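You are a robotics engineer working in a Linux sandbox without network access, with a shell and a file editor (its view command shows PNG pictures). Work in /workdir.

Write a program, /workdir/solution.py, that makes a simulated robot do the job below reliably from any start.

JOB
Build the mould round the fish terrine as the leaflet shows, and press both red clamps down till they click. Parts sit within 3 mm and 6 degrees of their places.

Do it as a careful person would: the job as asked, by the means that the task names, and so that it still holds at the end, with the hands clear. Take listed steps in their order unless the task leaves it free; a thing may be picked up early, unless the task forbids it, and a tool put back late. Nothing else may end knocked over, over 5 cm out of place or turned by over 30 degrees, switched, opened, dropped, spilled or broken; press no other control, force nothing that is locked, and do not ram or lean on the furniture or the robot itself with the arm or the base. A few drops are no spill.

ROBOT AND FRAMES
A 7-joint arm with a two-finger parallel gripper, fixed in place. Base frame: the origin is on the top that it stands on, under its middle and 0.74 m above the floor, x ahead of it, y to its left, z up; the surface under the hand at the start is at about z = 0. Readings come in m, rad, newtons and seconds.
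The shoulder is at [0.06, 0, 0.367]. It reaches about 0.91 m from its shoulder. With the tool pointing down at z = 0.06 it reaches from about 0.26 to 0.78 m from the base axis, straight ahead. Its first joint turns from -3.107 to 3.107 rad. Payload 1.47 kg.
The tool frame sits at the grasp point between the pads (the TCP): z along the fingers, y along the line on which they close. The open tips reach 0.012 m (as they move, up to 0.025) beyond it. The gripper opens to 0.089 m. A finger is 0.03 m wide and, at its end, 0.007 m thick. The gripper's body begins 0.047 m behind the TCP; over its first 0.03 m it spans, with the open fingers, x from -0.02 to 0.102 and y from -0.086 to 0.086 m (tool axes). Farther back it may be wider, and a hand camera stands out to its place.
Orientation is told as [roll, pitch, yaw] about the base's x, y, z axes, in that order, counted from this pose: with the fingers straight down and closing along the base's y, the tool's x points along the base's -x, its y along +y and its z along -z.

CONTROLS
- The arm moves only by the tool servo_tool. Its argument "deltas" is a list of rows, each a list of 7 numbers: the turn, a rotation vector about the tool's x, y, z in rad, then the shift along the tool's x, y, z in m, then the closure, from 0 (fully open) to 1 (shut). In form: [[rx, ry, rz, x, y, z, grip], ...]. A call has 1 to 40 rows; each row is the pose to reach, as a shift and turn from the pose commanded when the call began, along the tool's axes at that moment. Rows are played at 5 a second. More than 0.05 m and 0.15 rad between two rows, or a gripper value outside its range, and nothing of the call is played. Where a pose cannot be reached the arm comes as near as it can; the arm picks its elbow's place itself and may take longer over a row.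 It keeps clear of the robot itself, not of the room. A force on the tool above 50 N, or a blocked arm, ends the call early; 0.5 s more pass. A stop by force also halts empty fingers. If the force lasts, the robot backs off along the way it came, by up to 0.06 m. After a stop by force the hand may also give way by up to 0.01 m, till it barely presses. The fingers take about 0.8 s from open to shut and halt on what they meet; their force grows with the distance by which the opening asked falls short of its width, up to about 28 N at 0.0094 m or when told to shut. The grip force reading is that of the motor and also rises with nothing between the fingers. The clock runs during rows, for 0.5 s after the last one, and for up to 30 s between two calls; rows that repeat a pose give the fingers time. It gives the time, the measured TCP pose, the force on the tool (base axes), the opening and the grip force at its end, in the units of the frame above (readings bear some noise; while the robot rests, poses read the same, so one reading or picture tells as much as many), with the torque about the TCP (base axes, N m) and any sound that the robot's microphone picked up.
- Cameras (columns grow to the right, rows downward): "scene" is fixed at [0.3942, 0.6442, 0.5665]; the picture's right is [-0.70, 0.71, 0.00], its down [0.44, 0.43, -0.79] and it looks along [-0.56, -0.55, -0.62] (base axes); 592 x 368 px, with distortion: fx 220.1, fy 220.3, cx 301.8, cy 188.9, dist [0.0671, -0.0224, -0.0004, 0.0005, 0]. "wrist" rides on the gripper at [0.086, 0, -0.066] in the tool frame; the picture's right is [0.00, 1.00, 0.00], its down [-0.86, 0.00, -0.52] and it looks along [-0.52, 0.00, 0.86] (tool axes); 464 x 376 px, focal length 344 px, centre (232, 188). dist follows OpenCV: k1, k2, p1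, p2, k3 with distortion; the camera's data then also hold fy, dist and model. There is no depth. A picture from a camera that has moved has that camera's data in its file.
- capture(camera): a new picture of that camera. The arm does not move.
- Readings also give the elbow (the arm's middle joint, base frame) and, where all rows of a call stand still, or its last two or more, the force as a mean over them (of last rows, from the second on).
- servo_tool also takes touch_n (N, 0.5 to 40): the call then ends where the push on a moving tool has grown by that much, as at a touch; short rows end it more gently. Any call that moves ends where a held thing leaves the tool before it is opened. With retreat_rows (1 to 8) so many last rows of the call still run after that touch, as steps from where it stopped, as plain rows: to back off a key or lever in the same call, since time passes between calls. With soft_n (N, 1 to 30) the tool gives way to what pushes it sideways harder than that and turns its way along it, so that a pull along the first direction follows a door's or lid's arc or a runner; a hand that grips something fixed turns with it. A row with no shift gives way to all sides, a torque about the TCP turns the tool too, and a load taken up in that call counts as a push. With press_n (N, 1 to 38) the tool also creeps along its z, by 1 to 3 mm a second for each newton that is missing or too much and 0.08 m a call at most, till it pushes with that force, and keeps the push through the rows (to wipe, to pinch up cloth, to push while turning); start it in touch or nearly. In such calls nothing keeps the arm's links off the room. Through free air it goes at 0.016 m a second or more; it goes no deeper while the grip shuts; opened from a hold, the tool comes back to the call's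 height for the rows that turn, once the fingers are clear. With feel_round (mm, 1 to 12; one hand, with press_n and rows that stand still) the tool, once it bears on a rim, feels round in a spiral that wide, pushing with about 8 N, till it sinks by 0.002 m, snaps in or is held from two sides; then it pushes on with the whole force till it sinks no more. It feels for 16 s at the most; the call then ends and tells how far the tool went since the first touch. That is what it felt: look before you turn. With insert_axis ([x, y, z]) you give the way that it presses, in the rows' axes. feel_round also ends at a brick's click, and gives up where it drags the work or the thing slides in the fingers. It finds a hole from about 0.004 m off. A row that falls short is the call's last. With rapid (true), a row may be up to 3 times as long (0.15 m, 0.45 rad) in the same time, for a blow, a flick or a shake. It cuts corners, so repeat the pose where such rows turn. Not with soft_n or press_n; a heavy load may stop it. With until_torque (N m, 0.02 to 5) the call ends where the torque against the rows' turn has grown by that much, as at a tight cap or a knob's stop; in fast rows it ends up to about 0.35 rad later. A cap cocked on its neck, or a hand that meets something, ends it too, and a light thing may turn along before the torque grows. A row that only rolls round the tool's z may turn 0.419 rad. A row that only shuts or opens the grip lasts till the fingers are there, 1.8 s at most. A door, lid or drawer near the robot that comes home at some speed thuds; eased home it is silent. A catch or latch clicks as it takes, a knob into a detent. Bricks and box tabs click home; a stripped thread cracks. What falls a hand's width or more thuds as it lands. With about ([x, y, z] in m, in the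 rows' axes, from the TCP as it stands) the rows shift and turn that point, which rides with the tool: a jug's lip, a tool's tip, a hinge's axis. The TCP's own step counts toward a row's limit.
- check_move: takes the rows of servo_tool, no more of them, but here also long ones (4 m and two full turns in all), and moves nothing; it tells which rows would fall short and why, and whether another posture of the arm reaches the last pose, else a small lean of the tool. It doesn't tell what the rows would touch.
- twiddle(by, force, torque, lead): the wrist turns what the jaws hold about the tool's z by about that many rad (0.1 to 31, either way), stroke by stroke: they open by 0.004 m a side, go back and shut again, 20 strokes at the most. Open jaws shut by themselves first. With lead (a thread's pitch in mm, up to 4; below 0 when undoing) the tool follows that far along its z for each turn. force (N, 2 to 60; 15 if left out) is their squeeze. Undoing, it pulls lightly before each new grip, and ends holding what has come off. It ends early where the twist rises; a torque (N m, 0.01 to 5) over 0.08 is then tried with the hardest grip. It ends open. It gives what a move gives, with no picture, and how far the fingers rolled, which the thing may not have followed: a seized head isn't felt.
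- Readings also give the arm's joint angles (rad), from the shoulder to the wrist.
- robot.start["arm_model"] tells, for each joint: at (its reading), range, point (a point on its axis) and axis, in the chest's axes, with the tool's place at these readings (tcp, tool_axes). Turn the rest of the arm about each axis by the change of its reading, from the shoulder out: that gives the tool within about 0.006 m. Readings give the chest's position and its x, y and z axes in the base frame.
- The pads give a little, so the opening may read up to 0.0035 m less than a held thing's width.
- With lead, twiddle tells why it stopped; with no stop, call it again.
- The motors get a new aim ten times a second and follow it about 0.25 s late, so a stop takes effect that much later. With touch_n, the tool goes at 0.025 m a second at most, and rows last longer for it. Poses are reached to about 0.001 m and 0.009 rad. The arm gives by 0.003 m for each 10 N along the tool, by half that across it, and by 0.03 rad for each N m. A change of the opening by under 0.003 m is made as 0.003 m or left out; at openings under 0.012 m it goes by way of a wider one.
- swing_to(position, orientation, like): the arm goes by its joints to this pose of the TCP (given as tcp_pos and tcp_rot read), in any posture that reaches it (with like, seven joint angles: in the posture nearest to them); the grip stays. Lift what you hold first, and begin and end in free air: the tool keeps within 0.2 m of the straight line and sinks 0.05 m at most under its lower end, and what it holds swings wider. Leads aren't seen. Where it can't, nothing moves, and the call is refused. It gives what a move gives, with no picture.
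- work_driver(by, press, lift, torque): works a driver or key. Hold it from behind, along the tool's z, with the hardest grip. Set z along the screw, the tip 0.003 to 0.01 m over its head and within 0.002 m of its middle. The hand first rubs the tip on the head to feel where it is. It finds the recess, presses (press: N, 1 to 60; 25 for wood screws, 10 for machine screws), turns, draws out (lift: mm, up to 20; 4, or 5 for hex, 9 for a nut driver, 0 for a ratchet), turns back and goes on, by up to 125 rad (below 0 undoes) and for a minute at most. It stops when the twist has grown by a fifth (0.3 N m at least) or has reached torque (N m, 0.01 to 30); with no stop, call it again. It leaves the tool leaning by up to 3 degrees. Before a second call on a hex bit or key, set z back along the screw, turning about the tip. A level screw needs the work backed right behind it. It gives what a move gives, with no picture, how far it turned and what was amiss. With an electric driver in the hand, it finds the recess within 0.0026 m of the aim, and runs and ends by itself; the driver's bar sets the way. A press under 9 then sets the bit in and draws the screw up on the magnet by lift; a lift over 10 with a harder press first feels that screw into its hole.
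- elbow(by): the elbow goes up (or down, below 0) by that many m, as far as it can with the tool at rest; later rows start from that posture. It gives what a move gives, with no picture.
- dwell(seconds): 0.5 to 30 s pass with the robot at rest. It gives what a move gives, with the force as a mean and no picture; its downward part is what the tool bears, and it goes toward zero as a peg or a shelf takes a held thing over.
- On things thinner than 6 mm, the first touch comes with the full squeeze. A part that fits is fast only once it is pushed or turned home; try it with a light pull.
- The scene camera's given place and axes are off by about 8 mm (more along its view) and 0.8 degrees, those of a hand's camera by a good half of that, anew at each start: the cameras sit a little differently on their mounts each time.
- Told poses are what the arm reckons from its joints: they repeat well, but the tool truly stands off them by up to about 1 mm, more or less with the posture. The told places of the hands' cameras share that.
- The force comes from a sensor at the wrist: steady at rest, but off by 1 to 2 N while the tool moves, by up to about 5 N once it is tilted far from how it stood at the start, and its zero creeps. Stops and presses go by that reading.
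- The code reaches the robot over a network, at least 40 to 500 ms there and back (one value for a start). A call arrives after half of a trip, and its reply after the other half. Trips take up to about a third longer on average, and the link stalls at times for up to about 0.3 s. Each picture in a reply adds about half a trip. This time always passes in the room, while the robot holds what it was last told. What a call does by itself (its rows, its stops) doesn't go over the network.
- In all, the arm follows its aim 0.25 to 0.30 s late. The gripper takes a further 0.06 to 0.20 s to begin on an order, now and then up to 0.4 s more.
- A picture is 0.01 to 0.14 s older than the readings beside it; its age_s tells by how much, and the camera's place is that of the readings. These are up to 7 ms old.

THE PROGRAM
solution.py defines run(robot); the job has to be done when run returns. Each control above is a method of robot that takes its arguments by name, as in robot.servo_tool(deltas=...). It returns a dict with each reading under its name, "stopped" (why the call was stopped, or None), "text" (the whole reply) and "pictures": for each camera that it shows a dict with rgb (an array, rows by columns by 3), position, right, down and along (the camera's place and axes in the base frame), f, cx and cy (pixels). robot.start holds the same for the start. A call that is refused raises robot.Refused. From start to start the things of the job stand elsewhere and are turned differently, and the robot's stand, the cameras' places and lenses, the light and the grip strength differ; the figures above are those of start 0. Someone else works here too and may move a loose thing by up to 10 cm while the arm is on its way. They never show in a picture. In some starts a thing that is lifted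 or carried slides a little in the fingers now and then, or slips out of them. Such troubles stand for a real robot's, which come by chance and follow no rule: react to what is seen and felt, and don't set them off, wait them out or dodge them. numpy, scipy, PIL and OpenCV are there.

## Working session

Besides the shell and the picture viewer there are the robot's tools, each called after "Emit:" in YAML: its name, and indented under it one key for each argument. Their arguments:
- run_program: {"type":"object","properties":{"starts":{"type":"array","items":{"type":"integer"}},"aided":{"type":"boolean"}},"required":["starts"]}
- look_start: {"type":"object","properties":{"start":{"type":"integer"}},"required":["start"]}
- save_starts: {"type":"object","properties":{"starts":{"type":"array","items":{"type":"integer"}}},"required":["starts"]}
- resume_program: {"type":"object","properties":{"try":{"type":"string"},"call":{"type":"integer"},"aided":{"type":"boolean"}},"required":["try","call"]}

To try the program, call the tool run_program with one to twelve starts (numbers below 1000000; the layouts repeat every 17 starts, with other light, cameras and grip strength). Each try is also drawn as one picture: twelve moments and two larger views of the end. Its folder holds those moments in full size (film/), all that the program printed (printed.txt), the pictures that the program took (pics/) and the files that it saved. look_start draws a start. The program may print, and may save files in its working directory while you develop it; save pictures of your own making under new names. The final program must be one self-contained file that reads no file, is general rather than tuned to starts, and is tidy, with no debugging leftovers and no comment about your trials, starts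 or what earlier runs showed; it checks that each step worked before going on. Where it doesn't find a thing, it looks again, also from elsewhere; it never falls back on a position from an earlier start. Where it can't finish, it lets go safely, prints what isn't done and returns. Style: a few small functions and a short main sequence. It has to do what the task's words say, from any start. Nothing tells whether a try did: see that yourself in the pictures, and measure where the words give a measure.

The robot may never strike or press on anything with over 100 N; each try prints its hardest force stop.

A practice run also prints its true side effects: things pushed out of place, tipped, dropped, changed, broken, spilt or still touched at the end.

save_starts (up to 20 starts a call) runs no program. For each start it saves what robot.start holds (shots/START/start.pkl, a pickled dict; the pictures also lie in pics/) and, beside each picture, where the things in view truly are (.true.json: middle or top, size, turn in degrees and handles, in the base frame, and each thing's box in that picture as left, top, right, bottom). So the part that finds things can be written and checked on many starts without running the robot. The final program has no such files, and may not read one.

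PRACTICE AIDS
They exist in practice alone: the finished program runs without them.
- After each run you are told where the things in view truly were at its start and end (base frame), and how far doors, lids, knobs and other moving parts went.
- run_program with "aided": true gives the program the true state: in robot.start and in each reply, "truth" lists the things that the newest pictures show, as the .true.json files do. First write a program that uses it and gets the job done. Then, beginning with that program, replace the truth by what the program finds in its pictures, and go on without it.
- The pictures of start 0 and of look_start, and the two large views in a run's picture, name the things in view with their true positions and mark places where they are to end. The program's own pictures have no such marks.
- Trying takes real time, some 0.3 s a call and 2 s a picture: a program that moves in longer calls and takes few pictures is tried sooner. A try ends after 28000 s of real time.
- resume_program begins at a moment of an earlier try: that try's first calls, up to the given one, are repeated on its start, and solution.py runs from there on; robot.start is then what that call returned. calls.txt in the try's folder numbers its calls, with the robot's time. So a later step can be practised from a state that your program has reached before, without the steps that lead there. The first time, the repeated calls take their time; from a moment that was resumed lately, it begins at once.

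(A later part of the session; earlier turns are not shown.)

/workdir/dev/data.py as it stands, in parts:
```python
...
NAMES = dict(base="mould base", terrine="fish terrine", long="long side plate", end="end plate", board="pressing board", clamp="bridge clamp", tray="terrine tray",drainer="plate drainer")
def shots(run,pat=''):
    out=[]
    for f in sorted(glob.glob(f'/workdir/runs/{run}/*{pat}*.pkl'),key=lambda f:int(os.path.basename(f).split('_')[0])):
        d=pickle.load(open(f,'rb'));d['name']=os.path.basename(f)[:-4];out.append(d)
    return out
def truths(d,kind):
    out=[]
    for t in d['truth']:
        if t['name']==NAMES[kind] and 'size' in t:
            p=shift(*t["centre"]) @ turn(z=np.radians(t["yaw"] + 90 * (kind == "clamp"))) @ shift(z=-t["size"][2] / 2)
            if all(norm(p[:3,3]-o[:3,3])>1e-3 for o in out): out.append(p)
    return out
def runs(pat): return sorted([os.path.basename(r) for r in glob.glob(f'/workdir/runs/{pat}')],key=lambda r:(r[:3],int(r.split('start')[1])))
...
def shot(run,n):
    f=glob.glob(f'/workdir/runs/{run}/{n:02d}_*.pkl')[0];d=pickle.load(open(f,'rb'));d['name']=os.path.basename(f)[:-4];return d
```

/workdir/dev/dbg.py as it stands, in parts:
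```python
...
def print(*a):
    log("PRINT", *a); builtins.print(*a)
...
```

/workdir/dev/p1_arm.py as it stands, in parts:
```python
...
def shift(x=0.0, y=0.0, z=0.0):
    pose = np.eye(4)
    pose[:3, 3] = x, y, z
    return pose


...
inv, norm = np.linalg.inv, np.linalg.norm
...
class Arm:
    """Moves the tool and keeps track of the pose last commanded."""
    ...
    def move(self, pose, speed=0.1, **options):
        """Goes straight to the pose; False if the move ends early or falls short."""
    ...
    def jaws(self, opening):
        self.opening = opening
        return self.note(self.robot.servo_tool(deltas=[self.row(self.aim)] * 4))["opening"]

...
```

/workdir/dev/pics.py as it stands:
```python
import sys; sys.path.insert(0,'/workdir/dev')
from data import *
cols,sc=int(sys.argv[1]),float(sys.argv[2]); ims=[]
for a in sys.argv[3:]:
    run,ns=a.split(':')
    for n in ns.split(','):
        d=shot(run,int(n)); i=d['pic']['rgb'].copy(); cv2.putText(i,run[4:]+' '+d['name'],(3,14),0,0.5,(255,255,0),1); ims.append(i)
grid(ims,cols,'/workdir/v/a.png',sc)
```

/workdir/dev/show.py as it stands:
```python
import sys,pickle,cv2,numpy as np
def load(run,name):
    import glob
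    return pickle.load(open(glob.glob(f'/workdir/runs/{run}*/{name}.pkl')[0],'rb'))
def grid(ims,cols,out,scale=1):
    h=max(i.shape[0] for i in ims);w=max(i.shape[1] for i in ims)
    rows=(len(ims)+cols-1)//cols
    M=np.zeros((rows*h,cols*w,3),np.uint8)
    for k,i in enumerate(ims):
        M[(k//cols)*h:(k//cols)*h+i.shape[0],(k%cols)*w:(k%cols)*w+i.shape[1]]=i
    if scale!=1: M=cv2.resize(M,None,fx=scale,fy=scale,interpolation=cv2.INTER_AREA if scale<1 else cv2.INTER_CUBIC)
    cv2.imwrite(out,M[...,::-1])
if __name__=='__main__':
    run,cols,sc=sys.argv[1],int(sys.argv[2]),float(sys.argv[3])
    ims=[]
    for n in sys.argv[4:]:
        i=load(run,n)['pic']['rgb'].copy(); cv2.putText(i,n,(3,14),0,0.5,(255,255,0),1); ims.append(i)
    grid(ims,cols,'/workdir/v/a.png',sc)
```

```bash
cd /workdir; cat > dev/slidestat.py <<'E'
import sys; sys.path.insert(0,'/workdir/dev')
from data import *
for kind in ('terrine','long','end','board','clamp'):
  rows=[]
  for r in runs('0[23]*'):
    for f in sorted(glob.glob(f'/workdir/runs/{r}/*{kind}_put.pkl'),key=lambda f:int(os.path.basename(f).split('_')[0])):
        n=int(os.path.basename(f).split('_')[0])
        d=pickle.load(open(f,'rb'))
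        ts=[t for t in d['truth'] if t['name']==NAMES[kind] and 'size' in t]
        if not ts: continue
        t=min(ts,key=lambda t:norm(np.array(t['centre'])-d['tool'][:3,3]))
        T=d['tool']; c=np.array(t['centre'])-T[:3,3]
        lean=np.arcsin(T[2,0]); y=c@T[:3,1]; xh=np.cross(T[:3,1],[0,0,-1]); 
        rows.append((r,n,lean,y*1e3,c@xh*1e3,c[2]*1e3,t['tilt'],d['opening']))
  z=np.median([x[5] for x in rows]); print(kind,len(rows),'median z',z, 'open',np.percentile([x[7] for x in rows],[0,5,50,95,100]))
  last=None
  for x in rows:
    if (abs(x[5]-z)>4 or x[6]>3) and last!=(x[0],x[1]-1): print('   %s %d lean %.2f y %.1f x %.1f dz %.1f tilt %d open %.4f'%(*x[:5],x[5]-z,*x[6:]))
    last=(x[0],x[1]) if (abs(x[5]-z)>4 or x[6]>3) else None
E
OMP_NUM_THREADS=1 python dev/slidestat.py
```

```text
terrine 109 median z -13.100000000000001 open [0.0518 0.052  0.052  0.0524 0.0528]
   020_start2 28 lean 0.10 y -0.3 x 2.0 dz -0.3 tilt 6 open 0.0520
   020_start2 35 lean 0.10 y -0.3 x 2.1 dz 0.7 tilt 6 open 0.0520
   022_start3 33 lean 0.30 y 0.2 x 4.3 dz -14.9 tilt 0 open 0.0522
   022_start4 33 lean 0.30 y -0.5 x 2.1 dz -11.3 tilt 33 open 0.0520
   023_start34 27 lean 0.30 y 0.6 x 4.4 dz -10.4 tilt 1 open 0.0521
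   023_start37 33 lean -0.30 y 0.4 x -2.9 dz -13.8 tilt 0 open 0.0520
   023_start39 37 lean -0.30 y -0.1 x -3.4 dz -7.6 tilt 0 open 0.0520
   031_start37 33 lean -0.31 y 0.4 x -4.1 dz -13.4 tilt 1 open 0.0520
   031_start39 33 lean -0.30 y -0.8 x -3.0 dz -6.2 tilt 0 open 0.0520
   033_start17 27 lean 0.30 y 0.2 x 3.8 dz -6.3 tilt 1 open 0.0521
   033_start20 33 lean 0.30 y 0.3 x 4.0 dz -13.1 tilt 0 open 0.0518
   033_start21 33 lean 0.30 y -0.4 x 3.1 dz -4.8 tilt 0 open 0.0520
   033_start23 34 lean -0.40 y 0.8 x -1.4 dz 0.2 tilt 6 open 0.0521
long 206 median z -37.599999999999994 open [0.0038 0.0039 0.004  0.0299 0.0299]
   020_start2 48 lean -0.00 y 0.2 x 0.5 dz -15.2 tilt 1 open 0.0039
   023_start39 43 lean -0.15 y -0.1 x -1.9 dz -4.0 tilt 0 open 0.0040
   023_start43 42 lean 0.30 y 0.6 x 4.2 dz -4.6 tilt 0 open 0.0039
   023_start44 41 lean 0.15 y -0.4 x 2.1 dz -4.7 tilt 0 open 0.0040
   025_start35 64 lean 0.15 y -1.3 x 0.3 dz -5.0 tilt 0 open 0.0041
   025_start43 43 lean -0.15 y -0.6 x -30.3 dz -4.3 tilt 1 open 0.0039
   025_start44 43 lean 0.18 y -0.4 x -3.4 dz -3.7 tilt 7 open 0.0040
   031_start38 49 lean 0.00 y 0.7 x 0.0 dz -4.7 tilt 0 open 0.0040
   031_start39 50 lean -0.15 y -0.1 x -2.6 dz -5.1 tilt 1 open 0.0040
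   031_start41 44 lean 0.00 y -1.4 x 1.0 dz -6.2 tilt 0 open 0.0040
   032_start36 55 lean 0.15 y -2.8 x 3.5 dz 3.7 tilt 8 open 0.0081
   032_start36 88 lean -0.01 y 61.7 x 0.3 dz -119.3 tilt 0 open 0.0039
   032_start36 157 lean 0.15 y -0.2 x 2.2 dz -8.1 tilt 1 open 0.0039
   032_start36 192 lean -0.00 y 75.5 x 164.7 dz -283.8 tilt 0 open 0.0299
   032_start36 220 lean -0.00 y 75.7 x 163.8 dz -283.8 tilt 0 open 0.0299
   032_start39 49 lean -0.15 y -0.5 x -1.9 dz -4.9 tilt 0 open 0.0040
   032_start39 155 lean 0.00 y 0.4 x -0.1 dz -5.9 tilt 0 open 0.0040
   032_start40 83 lean -0.00 y -0.2 x -0.1 dz -9.5 tilt 0 open 0.0041
   033_start21 90 lean -0.00 y 0.8 x -0.5 dz -6.3 tilt 0 open 0.0039
   033_start22 40 lean -0.15 y -0.5 x -2.2 dz -4.8 tilt 0 open 0.0038
end 170 median z -33.599999999999994 open [0.0038 0.0039 0.004  0.0041 0.03  ]
   020_start2 69 lean 0.00 y 0.7 x -0.0 dz -19.8 tilt 1 open 0.0039
   022_start6 84 lean 0.00 y -0.3 x -0.7 dz -20.3 tilt 0 open 0.0041
   023_start34 59 lean -0.30 y -0.1 x -3.8 dz -5.2 tilt 1 open 0.0040
   023_start42 63 lean -0.00 y 0.5 x -0.6 dz -4.9 tilt 0 open 0.0040
   025_start35 98 lean 0.15 y -0.2 x 3.3 dz -10.8 tilt 1 open 0.0041
   026_start43 25 lean 0.30 y -0.2 x 6.3 dz -13.2 tilt 0 open 0.0039
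   027_start44 42 lean 0.15 y -0.3 x 2.8 dz -23.9 tilt 3 open 0.0040
   028_start44 10 lean 0.15 y 0.3 x 1.6 dz -4.6 tilt 0 open 0.0040
   029_start44 10 lean 0.15 y 0.1 x 1.7 dz -6.5 tilt 0 open 0.0040
   032_start40 142 lean 0.15 y -0.0 x 1.6 dz -11.2 tilt 1 open 0.0041
   032_start42 73 lean 0.00 y 0.1 x 0.5 dz -10.6 tilt 1 open 0.0040
   033_start19 76 lean 0.15 y 0.1 x 3.2 dz -4.1 tilt 0 open 0.0040
   033_start21 104 lean -0.00 y 1.0 x -0.2 dz -5.1 tilt 0 open 0.0039
board 109 median z -23.599999999999994 open [0.0235 0.0235 0.0237 0.0241 0.0241]
   024_start35 98 lean 0.02 y 0.3 x -1.0 dz -1.9 tilt 4 open 0.0241
   024_start35 108 lean 0.00 y 0.5 x -2.0 dz -1.3 tilt 4 open 0.0241
   024_start35 118 lean 0.00 y 0.2 x -0.9 dz -1.3 tilt 4 open 0.0241
   024_start35 128 lean 0.01 y 0.1 x -1.3 dz -1.3 tilt 4 open 0.0241
   024_start35 138 lean 0.02 y 0.5 x -1.0 dz -1.5 tilt 4 open 0.0241
   024_start44 102 lean 0.00 y -0.2 x 2.5 dz -0.2 tilt 13 open 0.0238
clamp 151 median z -50.10000000000001 open [0.0139 0.0139 0.014  0.0141 0.0192]
   020_start2 99 lean -0.07 y -0.1 x -2.8 dz 1.1 tilt 4 open 0.0140
   023_start38 81 lean -0.00 y -0.1 x 0.0 dz -5.0 tilt 0 open 0.0141
   023_start38 88 lean 0.00 y 0.3 x 0.4 dz -5.8 tilt 0 open 0.0141
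   023_start40 89 lean -0.00 y -0.1 x 1.1 dz -4.5 tilt 0 open 0.0140
   023_start41 80 lean 0.00 y 0.2 x 0.9 dz -4.8 tilt 1 open 0.0140
   023_start43 76 lean -0.00 y -0.3 x -0.1 dz -5.8 tilt 0 open 0.0140
   023_start44 69 lean 0.00 y -0.1 x 0.1 dz -11.2 tilt 0 open 0.0139
   031_start37 198 lean 0.00 y 18.1 x 1.4 dz -2.8 tilt 28 open 0.0192
   031_start38 246 lean -0.00 y 3.3 x -2.1 dz -12.5 tilt 6 open 0.0144
   031_start41 128 lean 0.00 y 2.6 x 1.4 dz -11.2 tilt 3 open 0.0144
   032_start39 202 lean 0.24 y -0.0 x 4.5 dz 8.8 tilt 39 open 0.0140
   032_start39 209 lean 0.13 y -0.2 x 2.1 dz 5.1 tilt 31 open 0.0140
   032_start42 145 lean 0.00 y 1.2 x 0.1 dz -7.9 tilt 1 open 0.0140
   033_start19 97 lean -0.00 y 0.5 x 0.6 dz -18.8 tilt 1 open 0.0140
   033_start22 85 lean 0.30 y -0.3 x 5.8 dz -2.0 tilt 4 open 0.0141
   033_start22 87 lean 0.29 y -0.1 x 4.5 dz -1.5 tilt 5 open 0.0141
   033_start22 94 lean 0.30 y -0.1 x 5.6 dz -9.1 tilt 3 open 0.0141
   033_start22 102 lean 0.30 y -0.3 x 5.1 dz -10.5 tilt 1 open 0.0141
   033_start22 112 lean 0.30 y -1.0 x 3.4 dz -3.7 tilt 6 open 0.0141
```

```bash
cd /workdir; cat runs/033_start22/printed.txt | tail -5; ls runs/033_start22 | grep -v pkl; python - <<'E'
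import sys; sys.path.insert(0,'/workdir/dev')
from data import *
d=shot('033_start22',116)
for t in d['truth']: print(t)
E
for r in runs/033_start* runs/023_start*; do echo $r; grep -E "SEATED (terrine|press)" $r/log.txt | cut -c1-170; done
```

```text
the long plate slipped out; trying again
Stopped: a clamp does not click. Not done: clamp, clamp.
calls.txt
film
film.png
log.txt
pics
printed.txt
solution.py
{'name': 'mould base', 'centre': [0.334, 0.003, 0.016], 'size': [0.22, 0.13, 0.032], 'yaw': -29.0, 'tilt': 0, 'foot_top_z': [0.0, 0.032]}
{'name': 'long side plate', 'centre': [0.349, 0.03, 0.049], 'size': [0.194, 0.004, 0.066], 'yaw': 151.0, 'tilt': 0, 'foot_top_z': [0.016, 0.082]}
{'name': 'end plate', 'centre': [0.408, -0.037, 0.049], 'size': [0.092, 0.004, 0.066], 'yaw': -119.0, 'tilt': 0, 'foot_top_z': [0.016, 0.082]}
{'name': 'long side plate', 'centre': [0.319, -0.024, 0.049], 'size': [0.194, 0.004, 0.066], 'yaw': 151.0, 'tilt': 0, 'foot_top_z': [0.016, 0.082]}
{'name': 'end plate', 'centre': [0.261, 0.045, 0.049], 'size': [0.092, 0.004, 0.066], 'yaw': -119.0, 'tilt': 0, 'foot_top_z': [0.016, 0.082]}
{'name': 'fish terrine', 'centre': [0.336, 0.002, 0.051], 'size': [0.157, 0.053, 0.05], 'yaw': -29.0, 'tilt': 0, 'foot_top_z': [0.026, 0.076]}
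{'name': 'pressing board', 'centre': [0.336, 0.002, 0.094], 'size': [0.16, 0.055, 0.036], 'yaw': -29.0, 'tilt': 0, 'foot_top_z': [0.076, 0.112]}
{'name': 'bridge clamp', 'centre': [0.285, 0.029, 0.064], 'size': [0.014, 0.122, 0.093], 'yaw': -29.0, 'tilt': 11, 'foot_top_z': [0.017, 0.111]}
{'name': 'bridge clamp', 'centre': [0.273, -0.312, 0.051], 'size': [0.014, 0.122, 0.093], 'yaw': -46.0, 'tilt': 6, 'foot_top_z': [0.003, 0.098]}
{'name': 'terrine tray', 'centre': [0.204, -0.24, 0.009], 'size': [0.25, 0.27, 0.018], 'yaw': -136.0, 'tilt': 0, 'foot_top_z': [0.0, 0.018]}
{'name': 'plate drainer', 'centre': [0.562, 0.117, 0.01], 'size': [0.25, 0.23, 0.02], 'yaw': -135.0, 'tilt': 0, 'foot_top_z': [0.0, 0.02]}
{'name': 'terrine mould leaflet', 'centre': [0.521, -0.282, 0.133], 'size': [0.42, 0.193, 0.265], 'yaw': -135.0, 'tilt': 0, 'foot_top_z': [0.0, 0.265]}
runs/033_start17
[30|192s] SEATED terrine [ 0.0001 -0.0001 -0.      0.      0.     -0.0043] err [ 0.5 -0.2  0. ] -0.6 tilt 0.0/0
[74|596s] SEATED pressing board [ 0.0008 -0.0008  0.      0.      0.      0.0004] err [ 0.5 -0.1  0. ] -0.4 tilt 0.0/0
runs/033_start18
[30|168s] SEATED terrine [ 0.      0.0003  0.      0.      0.     -0.0039] err [-1.2  0.3  0. ] -0.5 tilt 0.0/0
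[76|553s] SEATED pressing board [-0.0004  0.0012  0.      0.      0.      0.0028] err [-0.6  1.3  0. ] -0.1 tilt 0.0/0
runs/033_start19
[42|215s] SEATED terrine [ 0.0005  0.     -0.      0.      0.      0.0004] err [-1.1  0.9  0. ] -0.0 tilt 0.0/0
[86|596s] SEATED pressing board [ 0.0005 -0.0002 -0.      0.      0.      0.0013] err [-0.4  0.4  0. ] 0.1 tilt 0.0/0
runs/033_start20
[36|268s] SEATED terrine [ 0.0006 -0.0012  0.      0.      0.      0.0021] err [ 0.1 -0.4  0. ] 0.5 tilt 0.0/0
[71|625s] SEATED pressing board [-0.0009 -0.0009  0.      0.      0.      0.0019] err [-0.2 -0.7  0. ] -0.3 tilt 0.0/0
runs/033_start21
[36|250s] !! NOT SEATED terrine [0.0055 0.0005 0.     0.     0.     0.0053] err [-0.3 -0.   0. ] 0.5 tilt 0.0/0
[43|310s] SEATED terrine [-0.0004  0.0001  0.      0.      0.      0.0015] err [-0.1  0.2  0. ] 0.4 tilt 0.0/0
[114|892s] SEATED pressing board [-0.0004 -0.0012  0.      0.      0.      0.0069] err [ 0.  -1.2  0. ] 0.5 tilt 0.0/0
runs/033_start22
[36|237s] SEATED terrine [-0.0007  0.0002  0.      0.      0.     -0.002 ] err [ 0.4 -0.2  0. ] -0.4 tilt 0.0/0
[80|639s] SEATED pressing board [-0.0002 -0.0006  0.      0.      0.     -0.001 ] err [ 0.4 -0.4  0. ] -0.2 tilt 0.0/0
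runs/033_start23
[36|246s] SEATED terrine [-0.0019 -0.001   0.      0.      0.     -0.0016] err [0.1 0.2 0. ] 0.4 tilt 0.0/0
[71|582s] SEATED pressing board [ 0.0003 -0.0003  0.      0.      0.     -0.0004] err [-1.  -0.5 -0. ] 0.5 tilt 0.0/0
runs/033_start24
[30|180s] SEATED terrine [-0.0014 -0.0011  0.      0.      0.      0.0048] err [-0.  -0.1  0. ] 0.5 tilt 0.0/0
[65|495s] SEATED pressing board [-0.0003 -0.0013  0.      0.      0.     -0.0018] err [-0.4 -1.   0. ] 0.2 tilt 0.0/0
runs/033_start25
[30|184s] SEATED terrine [ 0.0017  0.0003  0.      0.      0.     -0.0052] err [0.5 0.9 0. ] 0.1 tilt 0.0/0
[65|511s] SEATED pressing board [-0.0003 -0.0018  0.      0.      0.      0.0019] err [-0.8  0.1 -0. ] 0.4 tilt 0.0/0
runs/033_start26
[30|185s] SEATED terrine [ 0.0001  0.001   0.      0.      0.     -0.006 ] err [-0.6  0.1  0. ] -0.5 tilt 0.0/0
[74|569s] SEATED pressing board [ 0.0003 -0.0001  0.      0.      0.     -0.0024] err [ 0.7 -0.3  0. ] -0.2 tilt 0.0/0
runs/023_start34
[31|150s] SEATED terrine [-0.0014  0.0011  0.      0.      0.      0.0049] err [-1.   1.3  0. ] -0.2 tilt 0.0/0
[69|475s] SEATED pressing board [ 0.     -0.0011  0.      0.      0.      0.0008] err [-0.3 -0.6  0. ] -0.4 tilt 0.0/0
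runs/023_start35
[30|158s] SEATED terrine [-0.0004 -0.0002  0.      0.      0.     -0.0005] err [ 0.1 -0.2  0. ] -0.3 tilt 0.0/0
[65|480s] SEATED pressing board [ 0.0003 -0.0009  0.      0.      0.      0.0004] err [-0.4 -0.5  0. ] -0.4 tilt 0.0/0
runs/023_start36
[30|133s] SEATED terrine [ 0.     -0.0004  0.      0.      0.     -0.0045] err [-1.3  0.4  0. ] -0.4 tilt 0.0/0
[71|461s] SEATED pressing board [ 0.001  -0.0012  0.      0.      0.      0.0007] err [-0.8 -0.7  0. ] -0.2 tilt 0.0/0
runs/023_start37
[36|203s] SEATED terrine [ 0.0015  0.0008  0.      0.      0.     -0.016 ] err [-0.2  0.1  0. ] -0.5 tilt 0.0/0
[71|502s] SEATED pressing board [-0.0005 -0.001   0.      0.      0.     -0.001 ] err [ 0.6 -0.7 -0. ] 0.4 tilt 0.0/0
runs/023_start38
[36|189s] SEATED terrine [ 0.0003  0.0004 -0.      0.      0.      0.0044] err [ 0.9  0.6 -0. ] 0.4 tilt 0.0/0
[77|534s] SEATED pressing board [ 0.0003 -0.0013  0.      0.      0.      0.0047] err [ 0.8 -0.3  0. ] 0.3 tilt 0.0/0
runs/023_start39
[39|202s] SEATED terrine [-0.0006  0.0001  0.      0.      0.     -0.0085] err [0.1 1.2 0. ] -0.7 tilt 0.0/0
[75|474s] SEATED pressing board [ 0.0001 -0.0015  0.      0.      0.     -0.    ] err [-0.2  0.3 -0. ] -0.1 tilt 0.0/0
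runs/023_start40
[36|177s] !! NOT SEATED terrine [ 0. -0.  0.  0.  0. -0.] err [-0.1  0.2  0. ] -0.6 tilt 0.0/0
[43|226s] SEATED terrine [ 0.0007 -0.0003 -0.      0.      0.      0.0021] err [ 1.7 -0.8  0. ] -0.4 tilt 0.0/0
[78|498s] SEATED pressing board [-0.0004 -0.0011  0.      0.      0.      0.0026] err [ 0.2 -1.5 -0. ] 0.6 tilt 0.0/0
runs/023_start41
[30|137s] SEATED terrine [-0.0009 -0.0003  0.      0.      0.     -0.0021] err [ 0.3 -0.7  0. ] 0.3 tilt 0.0/0
[68|444s] SEATED pressing board [-0.0003 -0.0006  0.      0.      0.      0.0052] err [-0.5  0.1 -0. ] 0.5 tilt 0.0/0
runs/023_start42
[30|133s] SEATED terrine [0.0014 0.0005 0.     0.     0.     0.0021] err [ 0.9 -0.1  0. ] -0.5 tilt 0.0/0
[73|492s] SEATED pressing board [-0.0005 -0.0014  0.      0.      0.     -0.0008] err [ 0.  -0.9  0. ] 0.3 tilt 0.0/0
runs/023_start43
[30|155s] SEATED terrine [-0.0008 -0.0013  0.      0.      0.     -0.0082] err [-0.3 -0.9  0. ] -0.6 tilt 0.0/0
[65|462s] SEATED pressing board [-0.0001 -0.0013  0.0025 -0.0618 -0.002   0.0036] err [-0.1  0.5  2.5] 0.1 tilt 3.5/0
runs/023_start44
[30|149s] SEATED terrine [-0.0005 -0.0011  0.      0.      0.     -0.0074] err [-0.3 -0.9  0. ] -0.7 tilt 0.0/0
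[65|438s] SEATED pressing board [-0.0009 -0.0016  0.      0.      0.      0.0012] err [ 0.1 -0.3 -0. ] -0.3 tilt 0.0/0
runs/023_start45
[30|136s] SEATED terrine [-0.0002  0.0007  0.      0.      0.     -0.0064] err [-0.1 -1.6  0. ] -0.2 tilt 0.0/0
[65|410s] SEATED pressing board [-0.0014 -0.0007  0.      0.      0.      0.0111] err [-0.7 -2.6 -0. ] -0.2 tilt 0.0/0
```

```bash
cd /workdir; cat > dev/offs.py <<'E'
import sys; sys.path.insert(0,'/workdir/dev')
from data import *
for r in runs(sys.argv[1]+'*'):
    fs=sorted(glob.glob(f'/workdir/runs/{r}/*_check.pkl'),key=lambda f:int(os.path.basename(f).split('_')[0]))
    out={'terrine':[], 'board':[]}
    for f in fs[1::2]:
        d=pickle.load(open(f,'rb')); B=truths(d,'base')
        if not B: continue
        for k in out:
            for T in truths(d,k):
                o=(inv(B[0])@T)[:2,3]*1e3
                if norm(o)<15:
                    s='%.1f,%.1f'%tuple(o)
                    if not out[k] or out[k][-1][1]!=s: out[k].append((os.path.basename(f).split('_')[1][0],s))
    print(r,'| T',*[a+':'+b for a,b in out['terrine']],'| B',*[a+':'+b for a,b in out['board']])
E
OMP_NUM_THREADS=1 python dev/offs.py 033;OMP_NUM_THREADS=1 python dev/offs.py 023; grep -v -E "    fit" runs/033_start25/log.txt | awk -F'[][|]' '$2>=24 && $2<=30' | cut -c1-200
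```

```text
033_start17 | T t:0.0,0.0 | B b:-0.8,0.6
033_start18 | T t:-1.0,-0.1 | B b:0.0,0.0
033_start19 | T t:-1.0,-0.1 | B b:-0.0,-0.0 c:-1.0,-0.1
033_start20 | T t:0.4,-0.9 | B b:0.9,0.4
033_start21 | T t:5.0,0.7 t:-0.5,-0.9 | B b:-0.5,-0.9
033_start22 | T t:2.2,0.1 | B b:0.9,0.5 c:0.0,0.0 c:-2.7,0.8 c:2.2,0.1
033_start23 | T t:2.7,1.6 | B b:-1.0,-0.2
033_start24 | T t:1.1,0.9 | B b:0.0,0.0
033_start25 | T t:-0.7,0.7 | B b:0.1,1.4 c:-2.8,1.6
033_start26 | T t:0.1,1.0 | B b:-0.0,0.0 c:-2.1,-0.7
023_start34 | T t:0.8,-0.6 | B b:0.0,0.0
023_start35 | T t:0.0,0.0 | B b:-1.0,-0.1
023_start36 | T t:-0.1,1.0 | B b:-1.1,0.9 c:-2.1,0.8
023_start37 | T t:1.8,0.8 | B b:0.9,0.4
023_start38 | T t:-0.9,0.5 | B b:-0.5,-0.9
023_start39 | T t:1.7,1.0 | B b:0.4,1.4 c:2.6,1.5
023_start40 | T t:-1.2,0.7 t:0.0,0.0 | B b:0.0,0.0
023_start41 | T t:1.0,-0.1 | B b:0.0,0.0 c:1.0,-0.1
023_start42 | T t:-0.7,0.7 | B b:0.1,1.4 c:1.5,1.3
023_start43 | T t:-0.0,0.0 | B b:0.1,1.0 c:-1.0,0.1
023_start44 | T t:0.0,1.4 | B b:0.0,1.4 c:2.9,1.3
023_start45 | T t:0.1,1.0 | B b:-1.0,0.1 c:-2.0,0.3 c:-2.1,-0.7
[26|149s] approach terrine err [-1.2 -0.4 -0. ] 0.1 tilt 0.0/0 standing [0.    0.    0.016] tool z [-0.21 -0.21 -0.96] [-0.5  0.4  0.6  2.6  2.3 -0.6  0.1]
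[26|152s]   move True {'touch_n': 4} [-0.0003 -0.0002  0.0001] 0.0659  None
[26|160s] picked 0.0521 [0.1, 0.0, -4.3]
[27|163s]   in hand [ 0.0005 -0.0006 -0.0015  0.     -0.0023  0.    ] err [-0.9 -0.1 -1.9] 0.4 tilt 0.2/0
[27|163s]   base err [0.2 0.  0. ] 0.4 tilt 0.0/0
[28|167s]   in hand [-0.0002 -0.0004 -0.0012  0.     -0.0057 -0.    ] err [-0.9 -0.7 -0.7] 0.3 tilt 0.6/0
[28|167s]   base err [-0.4 -0.5  0. ] 0.3 tilt 0.0/0
[28|172s]   move False {'touch_n': 3.0} [ 0.0002 -0.0001  0.0031] 0.0521 row 3: the force on the tool changed by None
[28|175s] put
[30|184s]   base err [-0.5 -0.1  0. ] 0.4 tilt 0.0/0
[30|184s] SEATED terrine [ 0.0017  0.0003  0.      0.      0.     -0.0052] err [0.5 0.9 0. ] 0.1 tilt 0.0/0
[30|189s]   ways [1.4 1.4 1.5] 3.0
```

```bash
cd /workdir; cat > dev/offs2.py <<'E'
import sys; sys.path.insert(0,'/workdir/dev')
from data import *
for r in sys.argv[1:]:
    print(r); last=None
    for d in shots(r):
        if not ('clamp' in d['name'] or 'board_check' in d['name']): continue
        B=truths(d,'base')
        if not B: continue
        s=''
        for k in ('board','terrine','clamp'):
            for T in truths(d,k):
                o=(inv(B[0])@T)[:3,3]*1e3
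                if norm(o[:2])<70: s+=' %s %.1f,%.1f,%.0f'%(k,*o)
        T=inv(B[0])@d['tool']
        print('  ',d['name'],s,'| tool',(T[:3,3]*1e3).round(0), 'base',B[0][:2,3])
E
OMP_NUM_THREADS=1 python dev/offs2.py 033_start25 023_start39 023_start44; grep -v -E "    fit" runs/033_start25/log.txt | awk -F'[][|]' '$2>=65 && $2<=90' | cut -c1-200
```

```text
033_start25
   64_board_check  board 0.1,1.4,76 terrine -0.7,0.7,26 | tool [ -7. -14. 235.] base [0.491 0.042]
   65_board_check  board 0.1,1.4,76 terrine -0.7,0.7,26 | tool [  9. -14. 235.] base [0.491 0.042]
   66_clamp_find  board 0.1,1.4,76 terrine -0.7,0.7,26 | tool [246.  98. 216.] base [0.491 0.042]
   67_clamp_find  board 0.1,1.4,76 terrine -0.7,0.7,26 | tool [245.  64. 216.] base [0.491 0.042]
   68_clamp_find  board 0.1,1.4,76 terrine -0.7,0.7,26 | tool [283.  84. 151.] base [0.491 0.042]
   69_clamp_put  board 0.1,1.4,76 terrine -0.7,0.7,26 clamp -49.7,-1.6,136 | tool [-49.  -1. 232.] base [0.491 0.042]
   70_clamp_put  board 0.1,1.4,76 terrine -0.7,0.7,26 clamp -49.6,-0.2,49 | tool [-51.  -0. 145.] base [0.491 0.042]
   71_clamp_check  board -2.8,1.6,76 terrine -0.7,0.7,26 clamp -50.2,0.5,18 | tool [-66. -31. 230.] base [0.491 0.042]
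   72_clamp_check  board -2.8,1.6,76 terrine -0.7,0.7,26 clamp -50.2,0.5,18 | tool [-32. -30. 230.] base [0.491 0.042]
   73_clamp_find  board -2.8,1.6,76 terrine -0.7,0.7,26 clamp -49.6,-0.2,16 | tool [248.  47. 216.] base [0.491 0.042]
   74_clamp_find  board -2.8,1.6,76 terrine -0.7,0.7,26 clamp -49.6,-0.2,16 | tool [246.  14. 216.] base [0.491 0.042]
   75_clamp_find  board -2.8,1.6,76 terrine -0.7,0.7,26 clamp -49.6,-0.2,16 | tool [279.  32. 149.] base [0.491 0.042]
   76_clamp_put  board -2.8,1.6,76 terrine -0.7,0.7,26 clamp 50.2,-0.5,137 clamp -49.6,-0.2,16 | tool [ 50.   0. 232.] base [0.491 0.042]
   77_clamp_put  board -2.8,1.6,76 terrine -0.7,0.7,26 clamp 50.2,-0.5,51 clamp -49.6,-0.2,16 | tool [ 50.   0. 146.] base [0.491 0.042]
   78_clamp_check  board -2.8,1.6,76 terrine -0.7,0.7,26 clamp 49.6,0.2,18 clamp -49.6,-0.2,16 | tool [ 34. -30. 230.] base [0.491 0.042]
   79_clamp_check  board -2.8,1.6,76 terrine -0.7,0.7,26 clamp 49.6,0.2,18 clamp -49.6,-0.2,16 | tool [ 67. -30. 230.] base [0.491 0.042]
023_start39
   74_board_check  board 0.4,1.4,76 terrine 1.7,1.0,26 | tool [ -7. -14. 235.] base [0.334 0.003]
   75_board_check  board 0.4,1.4,76 terrine 1.7,1.0,26 | tool [  7. -14. 235.] base [0.334 0.003]
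   76_clamp_find  board 0.4,1.4,76 terrine 1.7,1.0,26 | tool [  57. -291.  220.] base [0.334 0.003]
   77_clamp_find  board 0.4,1.4,76 terrine 1.7,1.0,26 | tool [  62. -292.  221.] base [0.334 0.003]
   78_clamp_find  board 0.4,1.4,76 terrine 1.7,1.0,26 | tool [  53. -293.  136.] base [0.334 0.003]
   79_clamp_put  board 0.4,1.4,76 terrine 1.7,1.0,26 clamp -48.8,-0.7,136 | tool [-50.  -5. 231.] base [0.334 0.003]
   80_clamp_put  board 0.4,1.4,76 terrine 1.7,1.0,26 clamp -51.0,-0.8,48 | tool [-51.  -5. 144.] base [0.334 0.003]
   81_clamp_check  board 2.6,1.5,76 terrine 1.7,1.0,26 clamp -49.7,1.0,18 | tool [-51.  -4. 234.] base [0.334 0.003]
   82_clamp_check  board 2.6,1.5,76 terrine 1.7,1.0,26 clamp -49.7,1.0,18 | tool [-47.  -4. 235.] base [0.334 0.003]
   83_clamp_find  board 2.6,1.5,76 terrine 1.7,1.0,26 clamp -49.7,1.0,16 | tool [ 135. -279.  216.] base [0.334 0.003]
   84_clamp_find  board 2.6,1.5,76 terrine 1.7,1.0,26 clamp -49.7,1.0,16 | tool [ 103. -269.  216.] base [0.334 0.003]
   85_clamp_find  board 2.6,1.5,76 terrine 1.7,1.0,26 clamp -49.7,1.0,16 | tool [ 107. -305.  137.] base [0.334 0.003]
   86_clamp_put  board 2.6,1.5,76 terrine 1.7,1.0,26 clamp -49.7,1.0,16 clamp 50.1,0.3,136 | tool [ 51.   0. 232.] base [0.334 0.003]
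   87_clamp_put  board 2.6,1.5,76 terrine 1.7,1.0,26 clamp -49.7,1.0,16 clamp 50.1,0.3,48 | tool [ 50.  -0. 145.] base [0.334 0.003]
   88_clamp_check  board 2.6,1.5,76 terrine 1.7,1.0,26 clamp -49.7,1.0,16 clamp 50.1,0.3,18 | tool [ 68.  31. 230.] base [0.334 0.003]
   89_clamp_check  board 2.6,1.5,76 terrine 1.7,1.0,26 clamp -49.7,1.0,16 clamp 50.1,0.3,18 | tool [ 34.  31. 230.] base [0.334 0.003]
023_start44
   64_board_check  board 0.0,1.4,76 terrine 0.0,1.4,26 | tool [-17. -31. 231.] base [0.447 0.158]
   65_board_check  board 0.0,1.4,76 terrine 0.0,1.4,26 | tool [ 16. -31. 232.] base [0.447 0.158]
   66_clamp_find  board 0.0,1.4,76 terrine 0.0,1.4,26 | tool [ 161. -250.  216.] base [0.447 0.158]
   67_clamp_find  board 0.0,1.4,76 terrine 0.0,1.4,26 | tool [ 128. -250.  216.] base [0.447 0.158]
   68_clamp_find  board 0.0,1.4,76 terrine 0.0,1.4,26 | tool [ 149. -286.  136.] base [0.447 0.158]
   69_clamp_put  board 0.0,1.4,76 terrine 0.0,1.4,26 clamp -50.9,0.4,125 | tool [-51.   0. 232.] base [0.447 0.158]
   70_clamp_put  board 0.0,1.4,76 terrine 0.0,1.4,26 clamp -49.5,1.7,39 | tool [-49.   2. 148.] base [0.447 0.158]
   71_clamp_check  board 0.0,1.4,76 terrine 0.0,1.4,26 clamp -50.2,1.0,18 | tool [-33.  32. 230.] base [0.447 0.158]
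   72_clamp_check  board 0.0,1.4,76 terrine 0.0,1.4,26 clamp -50.2,1.0,18 | tool [-66.  32. 230.] base [0.447 0.158]
   73_clamp_find  board 0.0,1.4,76 terrine 0.0,1.4,26 clamp -50.2,1.0,16 | tool [ 214. -254.  216.] base [0.447 0.158]
   74_clamp_find  board 0.0,1.4,76 terrine 0.0,1.4,26 clamp -50.2,1.0,16 | tool [ 180. -254.  216.] base [0.447 0.158]
   75_clamp_find  board 0.0,1.4,76 terrine 0.0,1.4,26 clamp -50.2,1.0,16 | tool [ 202. -286.  136.] base [0.447 0.158]
   76_clamp_put  board 0.0,1.4,76 terrine 0.0,1.4,26 clamp -50.2,1.0,16 clamp 50.2,0.4,136 | tool [ 50.   2. 232.] base [0.447 0.158]
   77_clamp_put  board 0.0,1.4,76 terrine 0.0,1.4,26 clamp -50.2,1.0,16 clamp 50.2,0.4,48 | tool [ 50.   1. 145.] base [0.447 0.158]
   78_clamp_check  board 2.9,1.3,76 terrine 0.0,1.4,26 clamp -50.2,1.0,16 clamp 50.2,0.4,18 | tool [ 68.  32. 230.] base [0.447 0.158]
   79_clamp_check  board 2.9,1.3,76 terrine 0.0,1.4,26 clamp -50.2,1.0,16 clamp 50.2,0.4,18 | tool [ 34.  33. 230.] base [0.447 0.158]
[65|511s]   base err [-0.6  0.5  0. ] 0.3 tilt 0.0/0
[65|511s] SEATED pressing board [-0.0003 -0.0018  0.      0.      0.      0.0019] err [-0.8  0.1 -0. ] 0.4 tilt 0.0/0
[65|516s]   ways [1.2 1.3 1.4] 6.0
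[68|544s] approach clamp err [-0.4  0.7 -1.2] 0.0 tilt 3.0/3 standing [0.    0.    0.072] tool z [ 0.04 -0.03 -1.  ] [-0.6  0.  -0.1  2.6  0.   0.5 -1.4]
[68|547s]   move True {'touch_n': 4} [-0.0003  0.0001  0.0001] 0.0395  None
[68|549s]   shut 0.0141 [0.6, -0.1, -0.8]
[68|554s] picked 0.0141 [0.5, 0.4, -1.6]
[69|559s]   in hand [ 0.     -0.0008 -0.0003 -0.0147  0.      0.    ] err [-0.8  0.1 -0.8] -0.5 tilt 1.0/1
[69|559s]   base err [-0.  -0.3  0. ] 0.3 tilt 0.0/0
[70|563s]   in hand [-0.     -0.0004  0.0009 -0.0122  0.      0.    ] err [0.2 0.2 0.4] 0.5 tilt 0.4/1
[70|563s]   base err [-0.4 -0.3  0. ] 0.4 tilt 0.0/0
[70|567s]   move True {'touch_n': 8} [ 0.0002 -0.0002  0.0009] 0.0141  None
[70|571s] put
[72|580s]   base err [-0.  -0.1  0. ] 0.4 tilt 0.0/0
[72|580s] SEATED clamp [ 0.     -0.0001 -0.      0.      0.      0.0041] err [0.7 0.2 0.5] 0.6 tilt 0.0/0
[72|586s]   shut 0.0 [0.3, 0.2, -0.7]
[72|593s]   move False {'touch_n': 3} [-0.0004 -0.0006  0.0039] 0.0 row 2: the force on the tool changed by None
[72|596s]   push 18 0.1097 snap
[72|598s]   move False {} [-0.0023 -0.0013 -0.0099] 0.0  None
[72|602s]   ways [1.4 1.4 1.5] 5.9
[75|627s] approach clamp err [-0.7  0.6 -2.3] 0.1 tilt 3.2/4 standing [0.    0.    0.072] tool z [ 0.04 -0.04 -1.  ] [-0.5 -0.1 -0.1  2.8 -0.   0.5 -1.4]
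[75|631s]   move True {'touch_n': 4} [-0.0005  0.0002  0.0002] 0.0401  None
[75|632s]   shut 0.0141 [0.6, 0.0, -0.4]
[75|637s] picked 0.0141 [0.8, 0.1, -1.0]
[76|642s]   in hand [-0.     -0.0001 -0.0005 -0.0081 -0.      0.    ] err [-0.8  0.3 -2.5] 0.3 tilt 0.3/0
[76|642s]   base err [-0.3 -0.1  0. ] 0.3 tilt 0.0/0
[77|646s]   in hand [ 0.      0.0005 -0.0011 -0.0064 -0.     -0.    ] err [-0.6  0.7 -2.7] 0.3 tilt 0.2/0
[77|646s]   base err [-0.6 -0.5  0. ] 0.3 tilt 0.0/0
[77|651s]   move True {'touch_n': 8} [ 0.0001 -0.0005 -0.    ] 0.0141  None
[77|654s] put
[79|663s]   base err [-0.6 -0.3  0. ] 0.3 tilt 0.0/0
[79|663s] SEATED clamp [ 0.0004 -0.0001  0.      0.      0.      0.0088] err [0.1 0.9 0.5] 0.8 tilt 0.0/0
[79|669s]   shut 0.0 [0.7, -0.2, -0.6]
[79|676s]   move False {'touch_n': 3} [ 0.0008 -0.0003  0.0036] 0.0 row 2: the force on the tool changed by None
[79|678s]   push 18 0.1095 snap
[79|680s]   move False {} [-0.0026  0.0004 -0.0076] 0.0  None
```

```bash
cd /workdir; awk '{print}' runs/033_start25/calls.txt | grep -n -E "5(5[5-9]|6[0-9]|7[0-5])\.[0-9]" | cut -c1-200; cat dev/resume.py; python dev/pics.py 3 1.3 033_start25:70,71,72,77,78,79
```

```text
252:252 558.9 s servo_tool
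253:253 559.1 s capture
254:254 561.0 s servo_tool
255:255 563.0 s servo_tool
256:256 563.2 s capture
257:257 565.1 s servo_tool
258:258 567.3 s servo_tool
259:259 569.2 s servo_tool
260:260 571.0 s servo_tool
261:261 573.3 s servo_tool
262:262 575.7 s servo_tool
263:263 575.9 s capture
# python dev/resume.py run:picture:step ...   -> appends a run() that begins mid-way with the state of that picture
import sys,pickle,base64; sys.path.insert(0,'/workdir/dev')
from data import *
S=[]
for a in sys.argv[1:]:
    run,n,step=a.split(':'); d=shot(run,int(n)); d0=shot(run,24)
    longs=[p for k,p in d0['things'] if k=='long plate']; ends=np.mean([p[:2,3] for k,p in d0['things'] if k=='end plate'],0)
    outer=max(longs,key=lambda p:norm(p[:2,3]-ends)); ledge=outer if (ends-outer[:2,3])@outer[:2,1]<0 else outer@turn(z=np.pi)
    S.append(dict(tcp=d['tool'][:3,3].tolist(),mount=d['mount'].tolist(),base=d['base'].tolist(),drainer=(ledge@shift(0,-0.072,-0.004)).tolist(),tray=[p for k,p in d0['things'] if k=='pressing board'][0].tolist(),things=[(k,p.tolist()) for k,p in d['things']],step=int(step)))
open('/workdir/solution.py','a').write('\nSTATES = '+repr(S)+'''
import builtins; builtins.print = lambda *a, **k: None
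def run(robot):
    bench = Bench(robot)
    st = min(STATES, key=lambda s: norm(np.subtract(s["tcp"], robot.start["tcp_pos"])))
    bench.mount, bench.base, bench.drainer, bench.tray = (np.array(st[k]) for k in ("mount", "base", "drainer", "tray"))
    bench.arm.opening, bench.pulled = robot.start["opening"], True
    steps = [(part, seat) for part in PARTS for seat in part.seats]
    by = {p.shape.name: p.shape for p in PARTS}
    things = [(by[k], np.array(p)) for k, p in st["things"]]
    bench.loose, bench.built = things[:len(things) - st["step"]], [(s, inv(bench.base) @ p) for s, p in things[len(things) - st["step"]:]]
    shape = steps[st["step"]][0].shape
    bench.loose.append((shape, bench.seek(shape, bench.arm.pose, 0.2, fallen=True)))
    for part, seat in steps[st["step"]:]:
        if part.shape is not shape: break
        try:
            bench.arm.heard = ""
            bench.install(part, seat)
            if part.shape is CLAMP:
                bench.press(seat)
        except (Trouble, robot.Refused) as trouble:
            log("!! FAILED", part.shape.name, trouble)
            bench.put_back()
            break
    bench.rise()
''')
```

View /workdir/v/a.png

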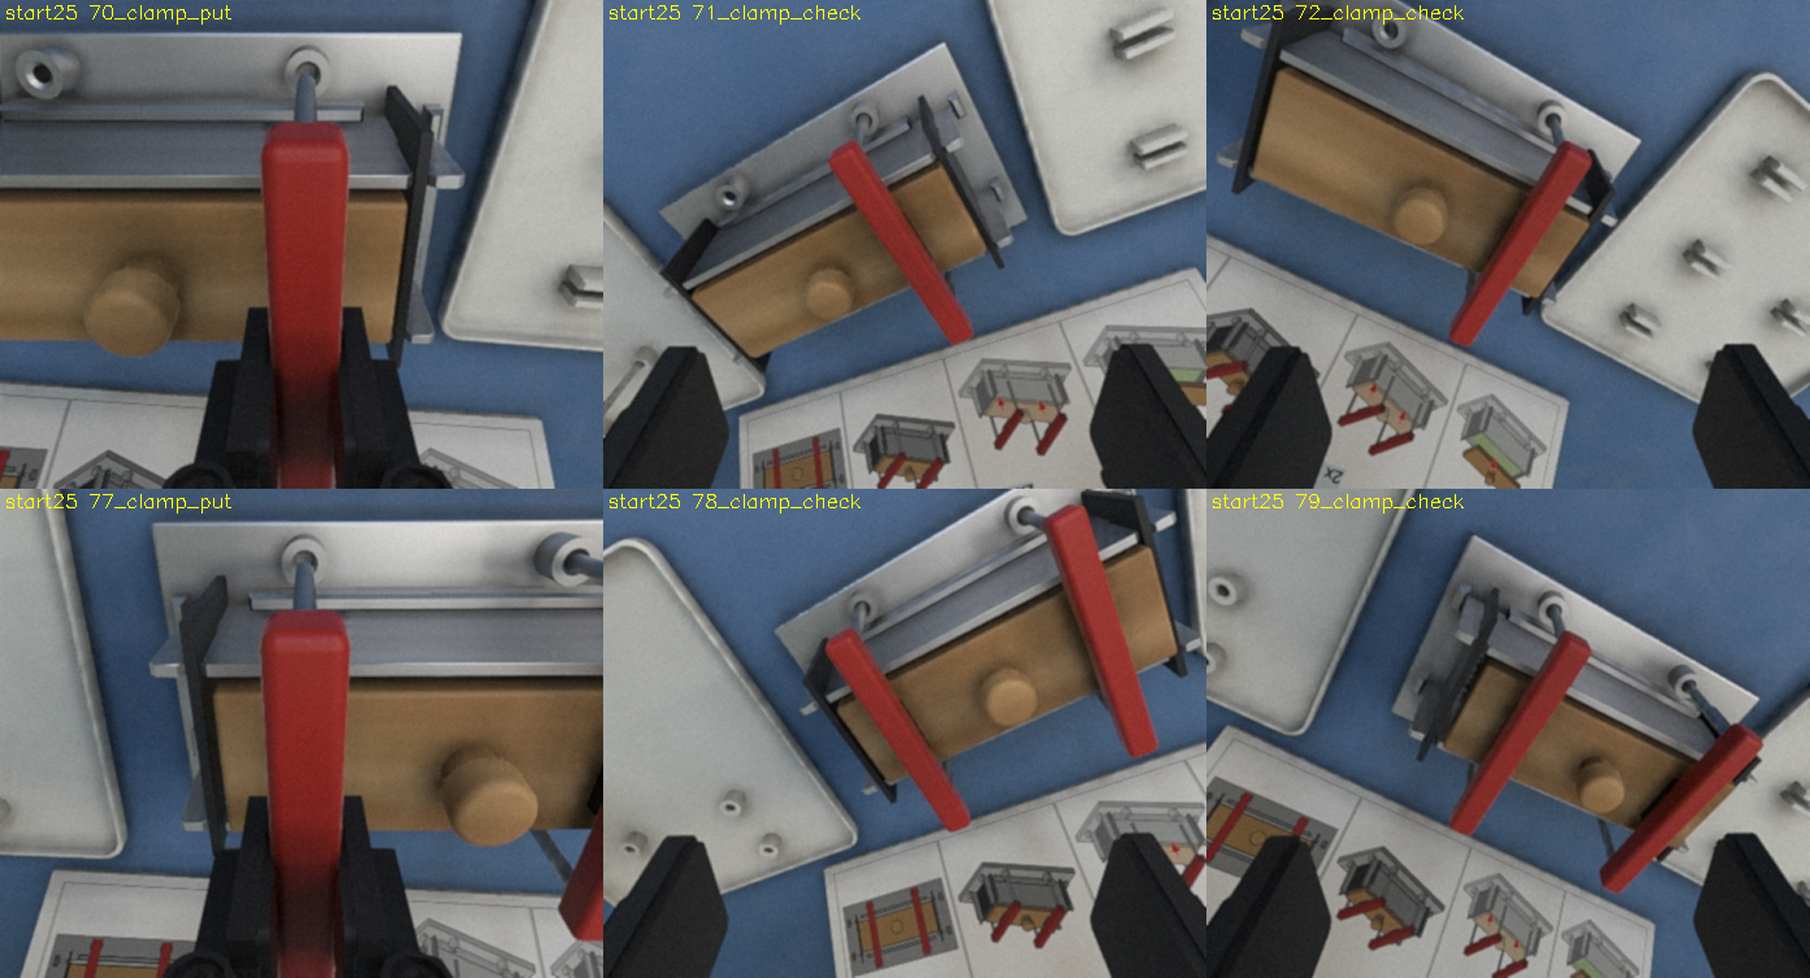

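```bash
cd /workdir; cat dev/p1_arm.py > solution.py; cat >> solution.py <<'E'
def run(robot):
    arm = Arm(robot); arm.opening = 0.0
    def show(tag):
        o = robot.capture(camera="wrist")
        print(tag, np.round(arm.pose[:3,3]*1e3,1), arm.reply["contact_force"], arm.reply["torque"], arm.reply["opening"], arm.reply.get("heard"), [(t["name"][:5], t["centre"], t["tilt"]) for t in o["truth"] if t["name"] in ("pressing board","bridge clamp") and t["centre"][2]>0.06])
    show("start")
    p = arm.aim
    for dz in (0.02, 0.026, 0.028, 0.029, 0.030, 0.031, 0.032):
        arm.move(shift(z=-dz) @ p, speed=0.025); show(dz)
    arm.jaws(0.026); show("open")
    arm.move(arm.aim @ shift(z=-0.06)); show("up")
E
```

```text
(no output)
```

Emit:
resume_program:
  try: "033_start25"
  call: 257
  aided: true

```text
start 25: the program ran to its end; ended at 582 s after 19 calls; force stops 0; side effects: none; picture: runs/034_start25/film.png
truly, at the start (base frame, m): mould base middle [0.491, 0.042, 0.016], turned -132.0 degrees; long side plate middle [0.657, 0.241, 0.037], turned -137.0 degrees; end plate middle [0.65, 0.333, 0.037], turned -137.0 degrees; long side plate middle [0.706, 0.188, 0.037], turned -137.0 degrees; end plate middle [0.565, 0.254, 0.037], turned -137.0 degrees; fish terrine middle [0.23, -0.088, 0.029], turned -135.0 degrees; pressing board middle [0.284, -0.142, 0.022], turned -135.0 degrees; bridge clamp middle [0.327, -0.186, 0.051], turned -45.0 degrees; bridge clamp middle [0.364, -0.222, 0.051], turned -45.0 degrees; terrine mould leaflet middle [0.672, -0.133, 0.133], turned -136.0 degrees; terrine tray middle [0.292, -0.151, 0.009], turned -135.0 degrees
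truly, at the end (base frame, m): mould base middle [0.491, 0.042, 0.016], turned -132.0 degrees; long side plate middle [0.515, 0.021, 0.049], turned -132.0 degrees; end plate middle [0.436, -0.021, 0.049], turned 138.0 degrees; long side plate middle [0.468, 0.062, 0.049], turned -132.0 degrees; end plate middle [0.547, 0.104, 0.049], turned 139.0 degrees; fish terrine middle [0.492, 0.042, 0.051], turned -132.0 degrees; pressing board middle [0.492, 0.041, 0.094], turned -132.0 degrees; bridge clamp middle [0.327, -0.185, 0.051], turned -45.0 degrees; bridge clamp middle [0.524, 0.079, 0.064], turned 48.0 degrees; terrine mould leaflet middle [0.672, -0.133, 0.133], turned -136.0 degrees; plate drainer middle [0.657, 0.241, 0.01], turned -137.0 degrees; terrine tray middle [0.292, -0.15, 0.009], turned -135.0 degrees
start [524.7  79.8 144.2] [0.5, 0.3, -1.3] [-0.03, 0.08, -0.02] 0.0141 None [('press', [0.492, 0.041, 0.094], 0), ('bridg', [0.524, 0.08, 0.094], 0)]
0.02 [524.9  79.4 124.1] [0.5, 0.1, -1.3] [0.0, 0.08, -0.02] 0.0141 None [('press', [0.492, 0.041, 0.094], 0), ('bridg', [0.524, 0.08, 0.074], 0)]
0.026 [524.7  79.7 117.9] [0.6, 0.0, -1.6] [0.02, 0.11, 0.0] 0.0141 None [('press', [0.492, 0.041, 0.094], 0), ('bridg', [0.524, 0.079, 0.068], 0)]
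0.028 [524.7  79.5 116.2] [0.5, -0.2, -1.4] [0.04, 0.09, -0.01] 0.0141 None [('press', [0.492, 0.041, 0.094], 0), ('bridg', [0.524, 0.079, 0.066], 0)]
0.029 [524.7  79.5 115.1] [0.8, -0.1, -1.3] [0.03, 0.13, -0.01] 0.0141 None [('press', [0.492, 0.041, 0.094], 0), ('bridg', [0.524, 0.079, 0.065], 0)]
0.03 [524.8  79.5 114.9] [0.7, 0.1, -1.3] [-0.02, 0.11, -0.01] 0.0141 None [('press', [0.492, 0.041, 0.094], 0), ('bridg', [0.524, 0.079, 0.065], 0)]
0.031 [525.1  79.5 114.1] [0.4, 0.0, 1.8] [-0.01, 0.17, -0.02] 0.0141 None [('press', [0.492, 0.041, 0.094], 0), ('bridg', [0.524, 0.08, 0.064], 0)]
0.032 [525.3  79.6 114. ] [-0.2, 0.2, 4.4] [-0.07, 0.22, -0.02] 0.0141 None [('press', [0.492, 0.041, 0.094], 0), ('bridg', [0.525, 0.08, 0.064], 0)]
open [525.1  79.6 114.1] [0.7, 0.3, -0.5] [-0.03, 0.12, -0.01] 0.0256 None [('press', [0.492, 0.041, 0.094], 0), ('bridg', [0.524, 0.079, 0.064], 0)]
up [525.   79.7 172.4] [0.3, 0.2, -0.5] [-0.02, 0.06, -0.01] 0.0256 None [('press', [0.492, 0.041, 0.094], 0), ('bridg', [0.524, 0.079, 0.064], 0)]
```

```bash
cd /workdir; cat dev/p1_arm.py > solution.py; cat >> solution.py <<'E'
def run(robot):
    arm = Arm(robot); arm.opening = 0.0
    def show(tag):
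        o = robot.capture(camera="wrist")
        print(tag, np.round(arm.pose[:3,3]*1e3,1), arm.reply["contact_force"], arm.reply["torque"], arm.reply["opening"], arm.reply.get("heard"), [(t["name"][:5], t["centre"], t["tilt"]) for t in o["truth"] if t["name"] in ("pressing board","bridge clamp") and t["centre"][2]>0.06])
    show("start")
    arm.jaws(0.026); show("open")
    arm.move(arm.aim @ shift(z=-0.06)); show("up")
E
```

```text
(no output)
```

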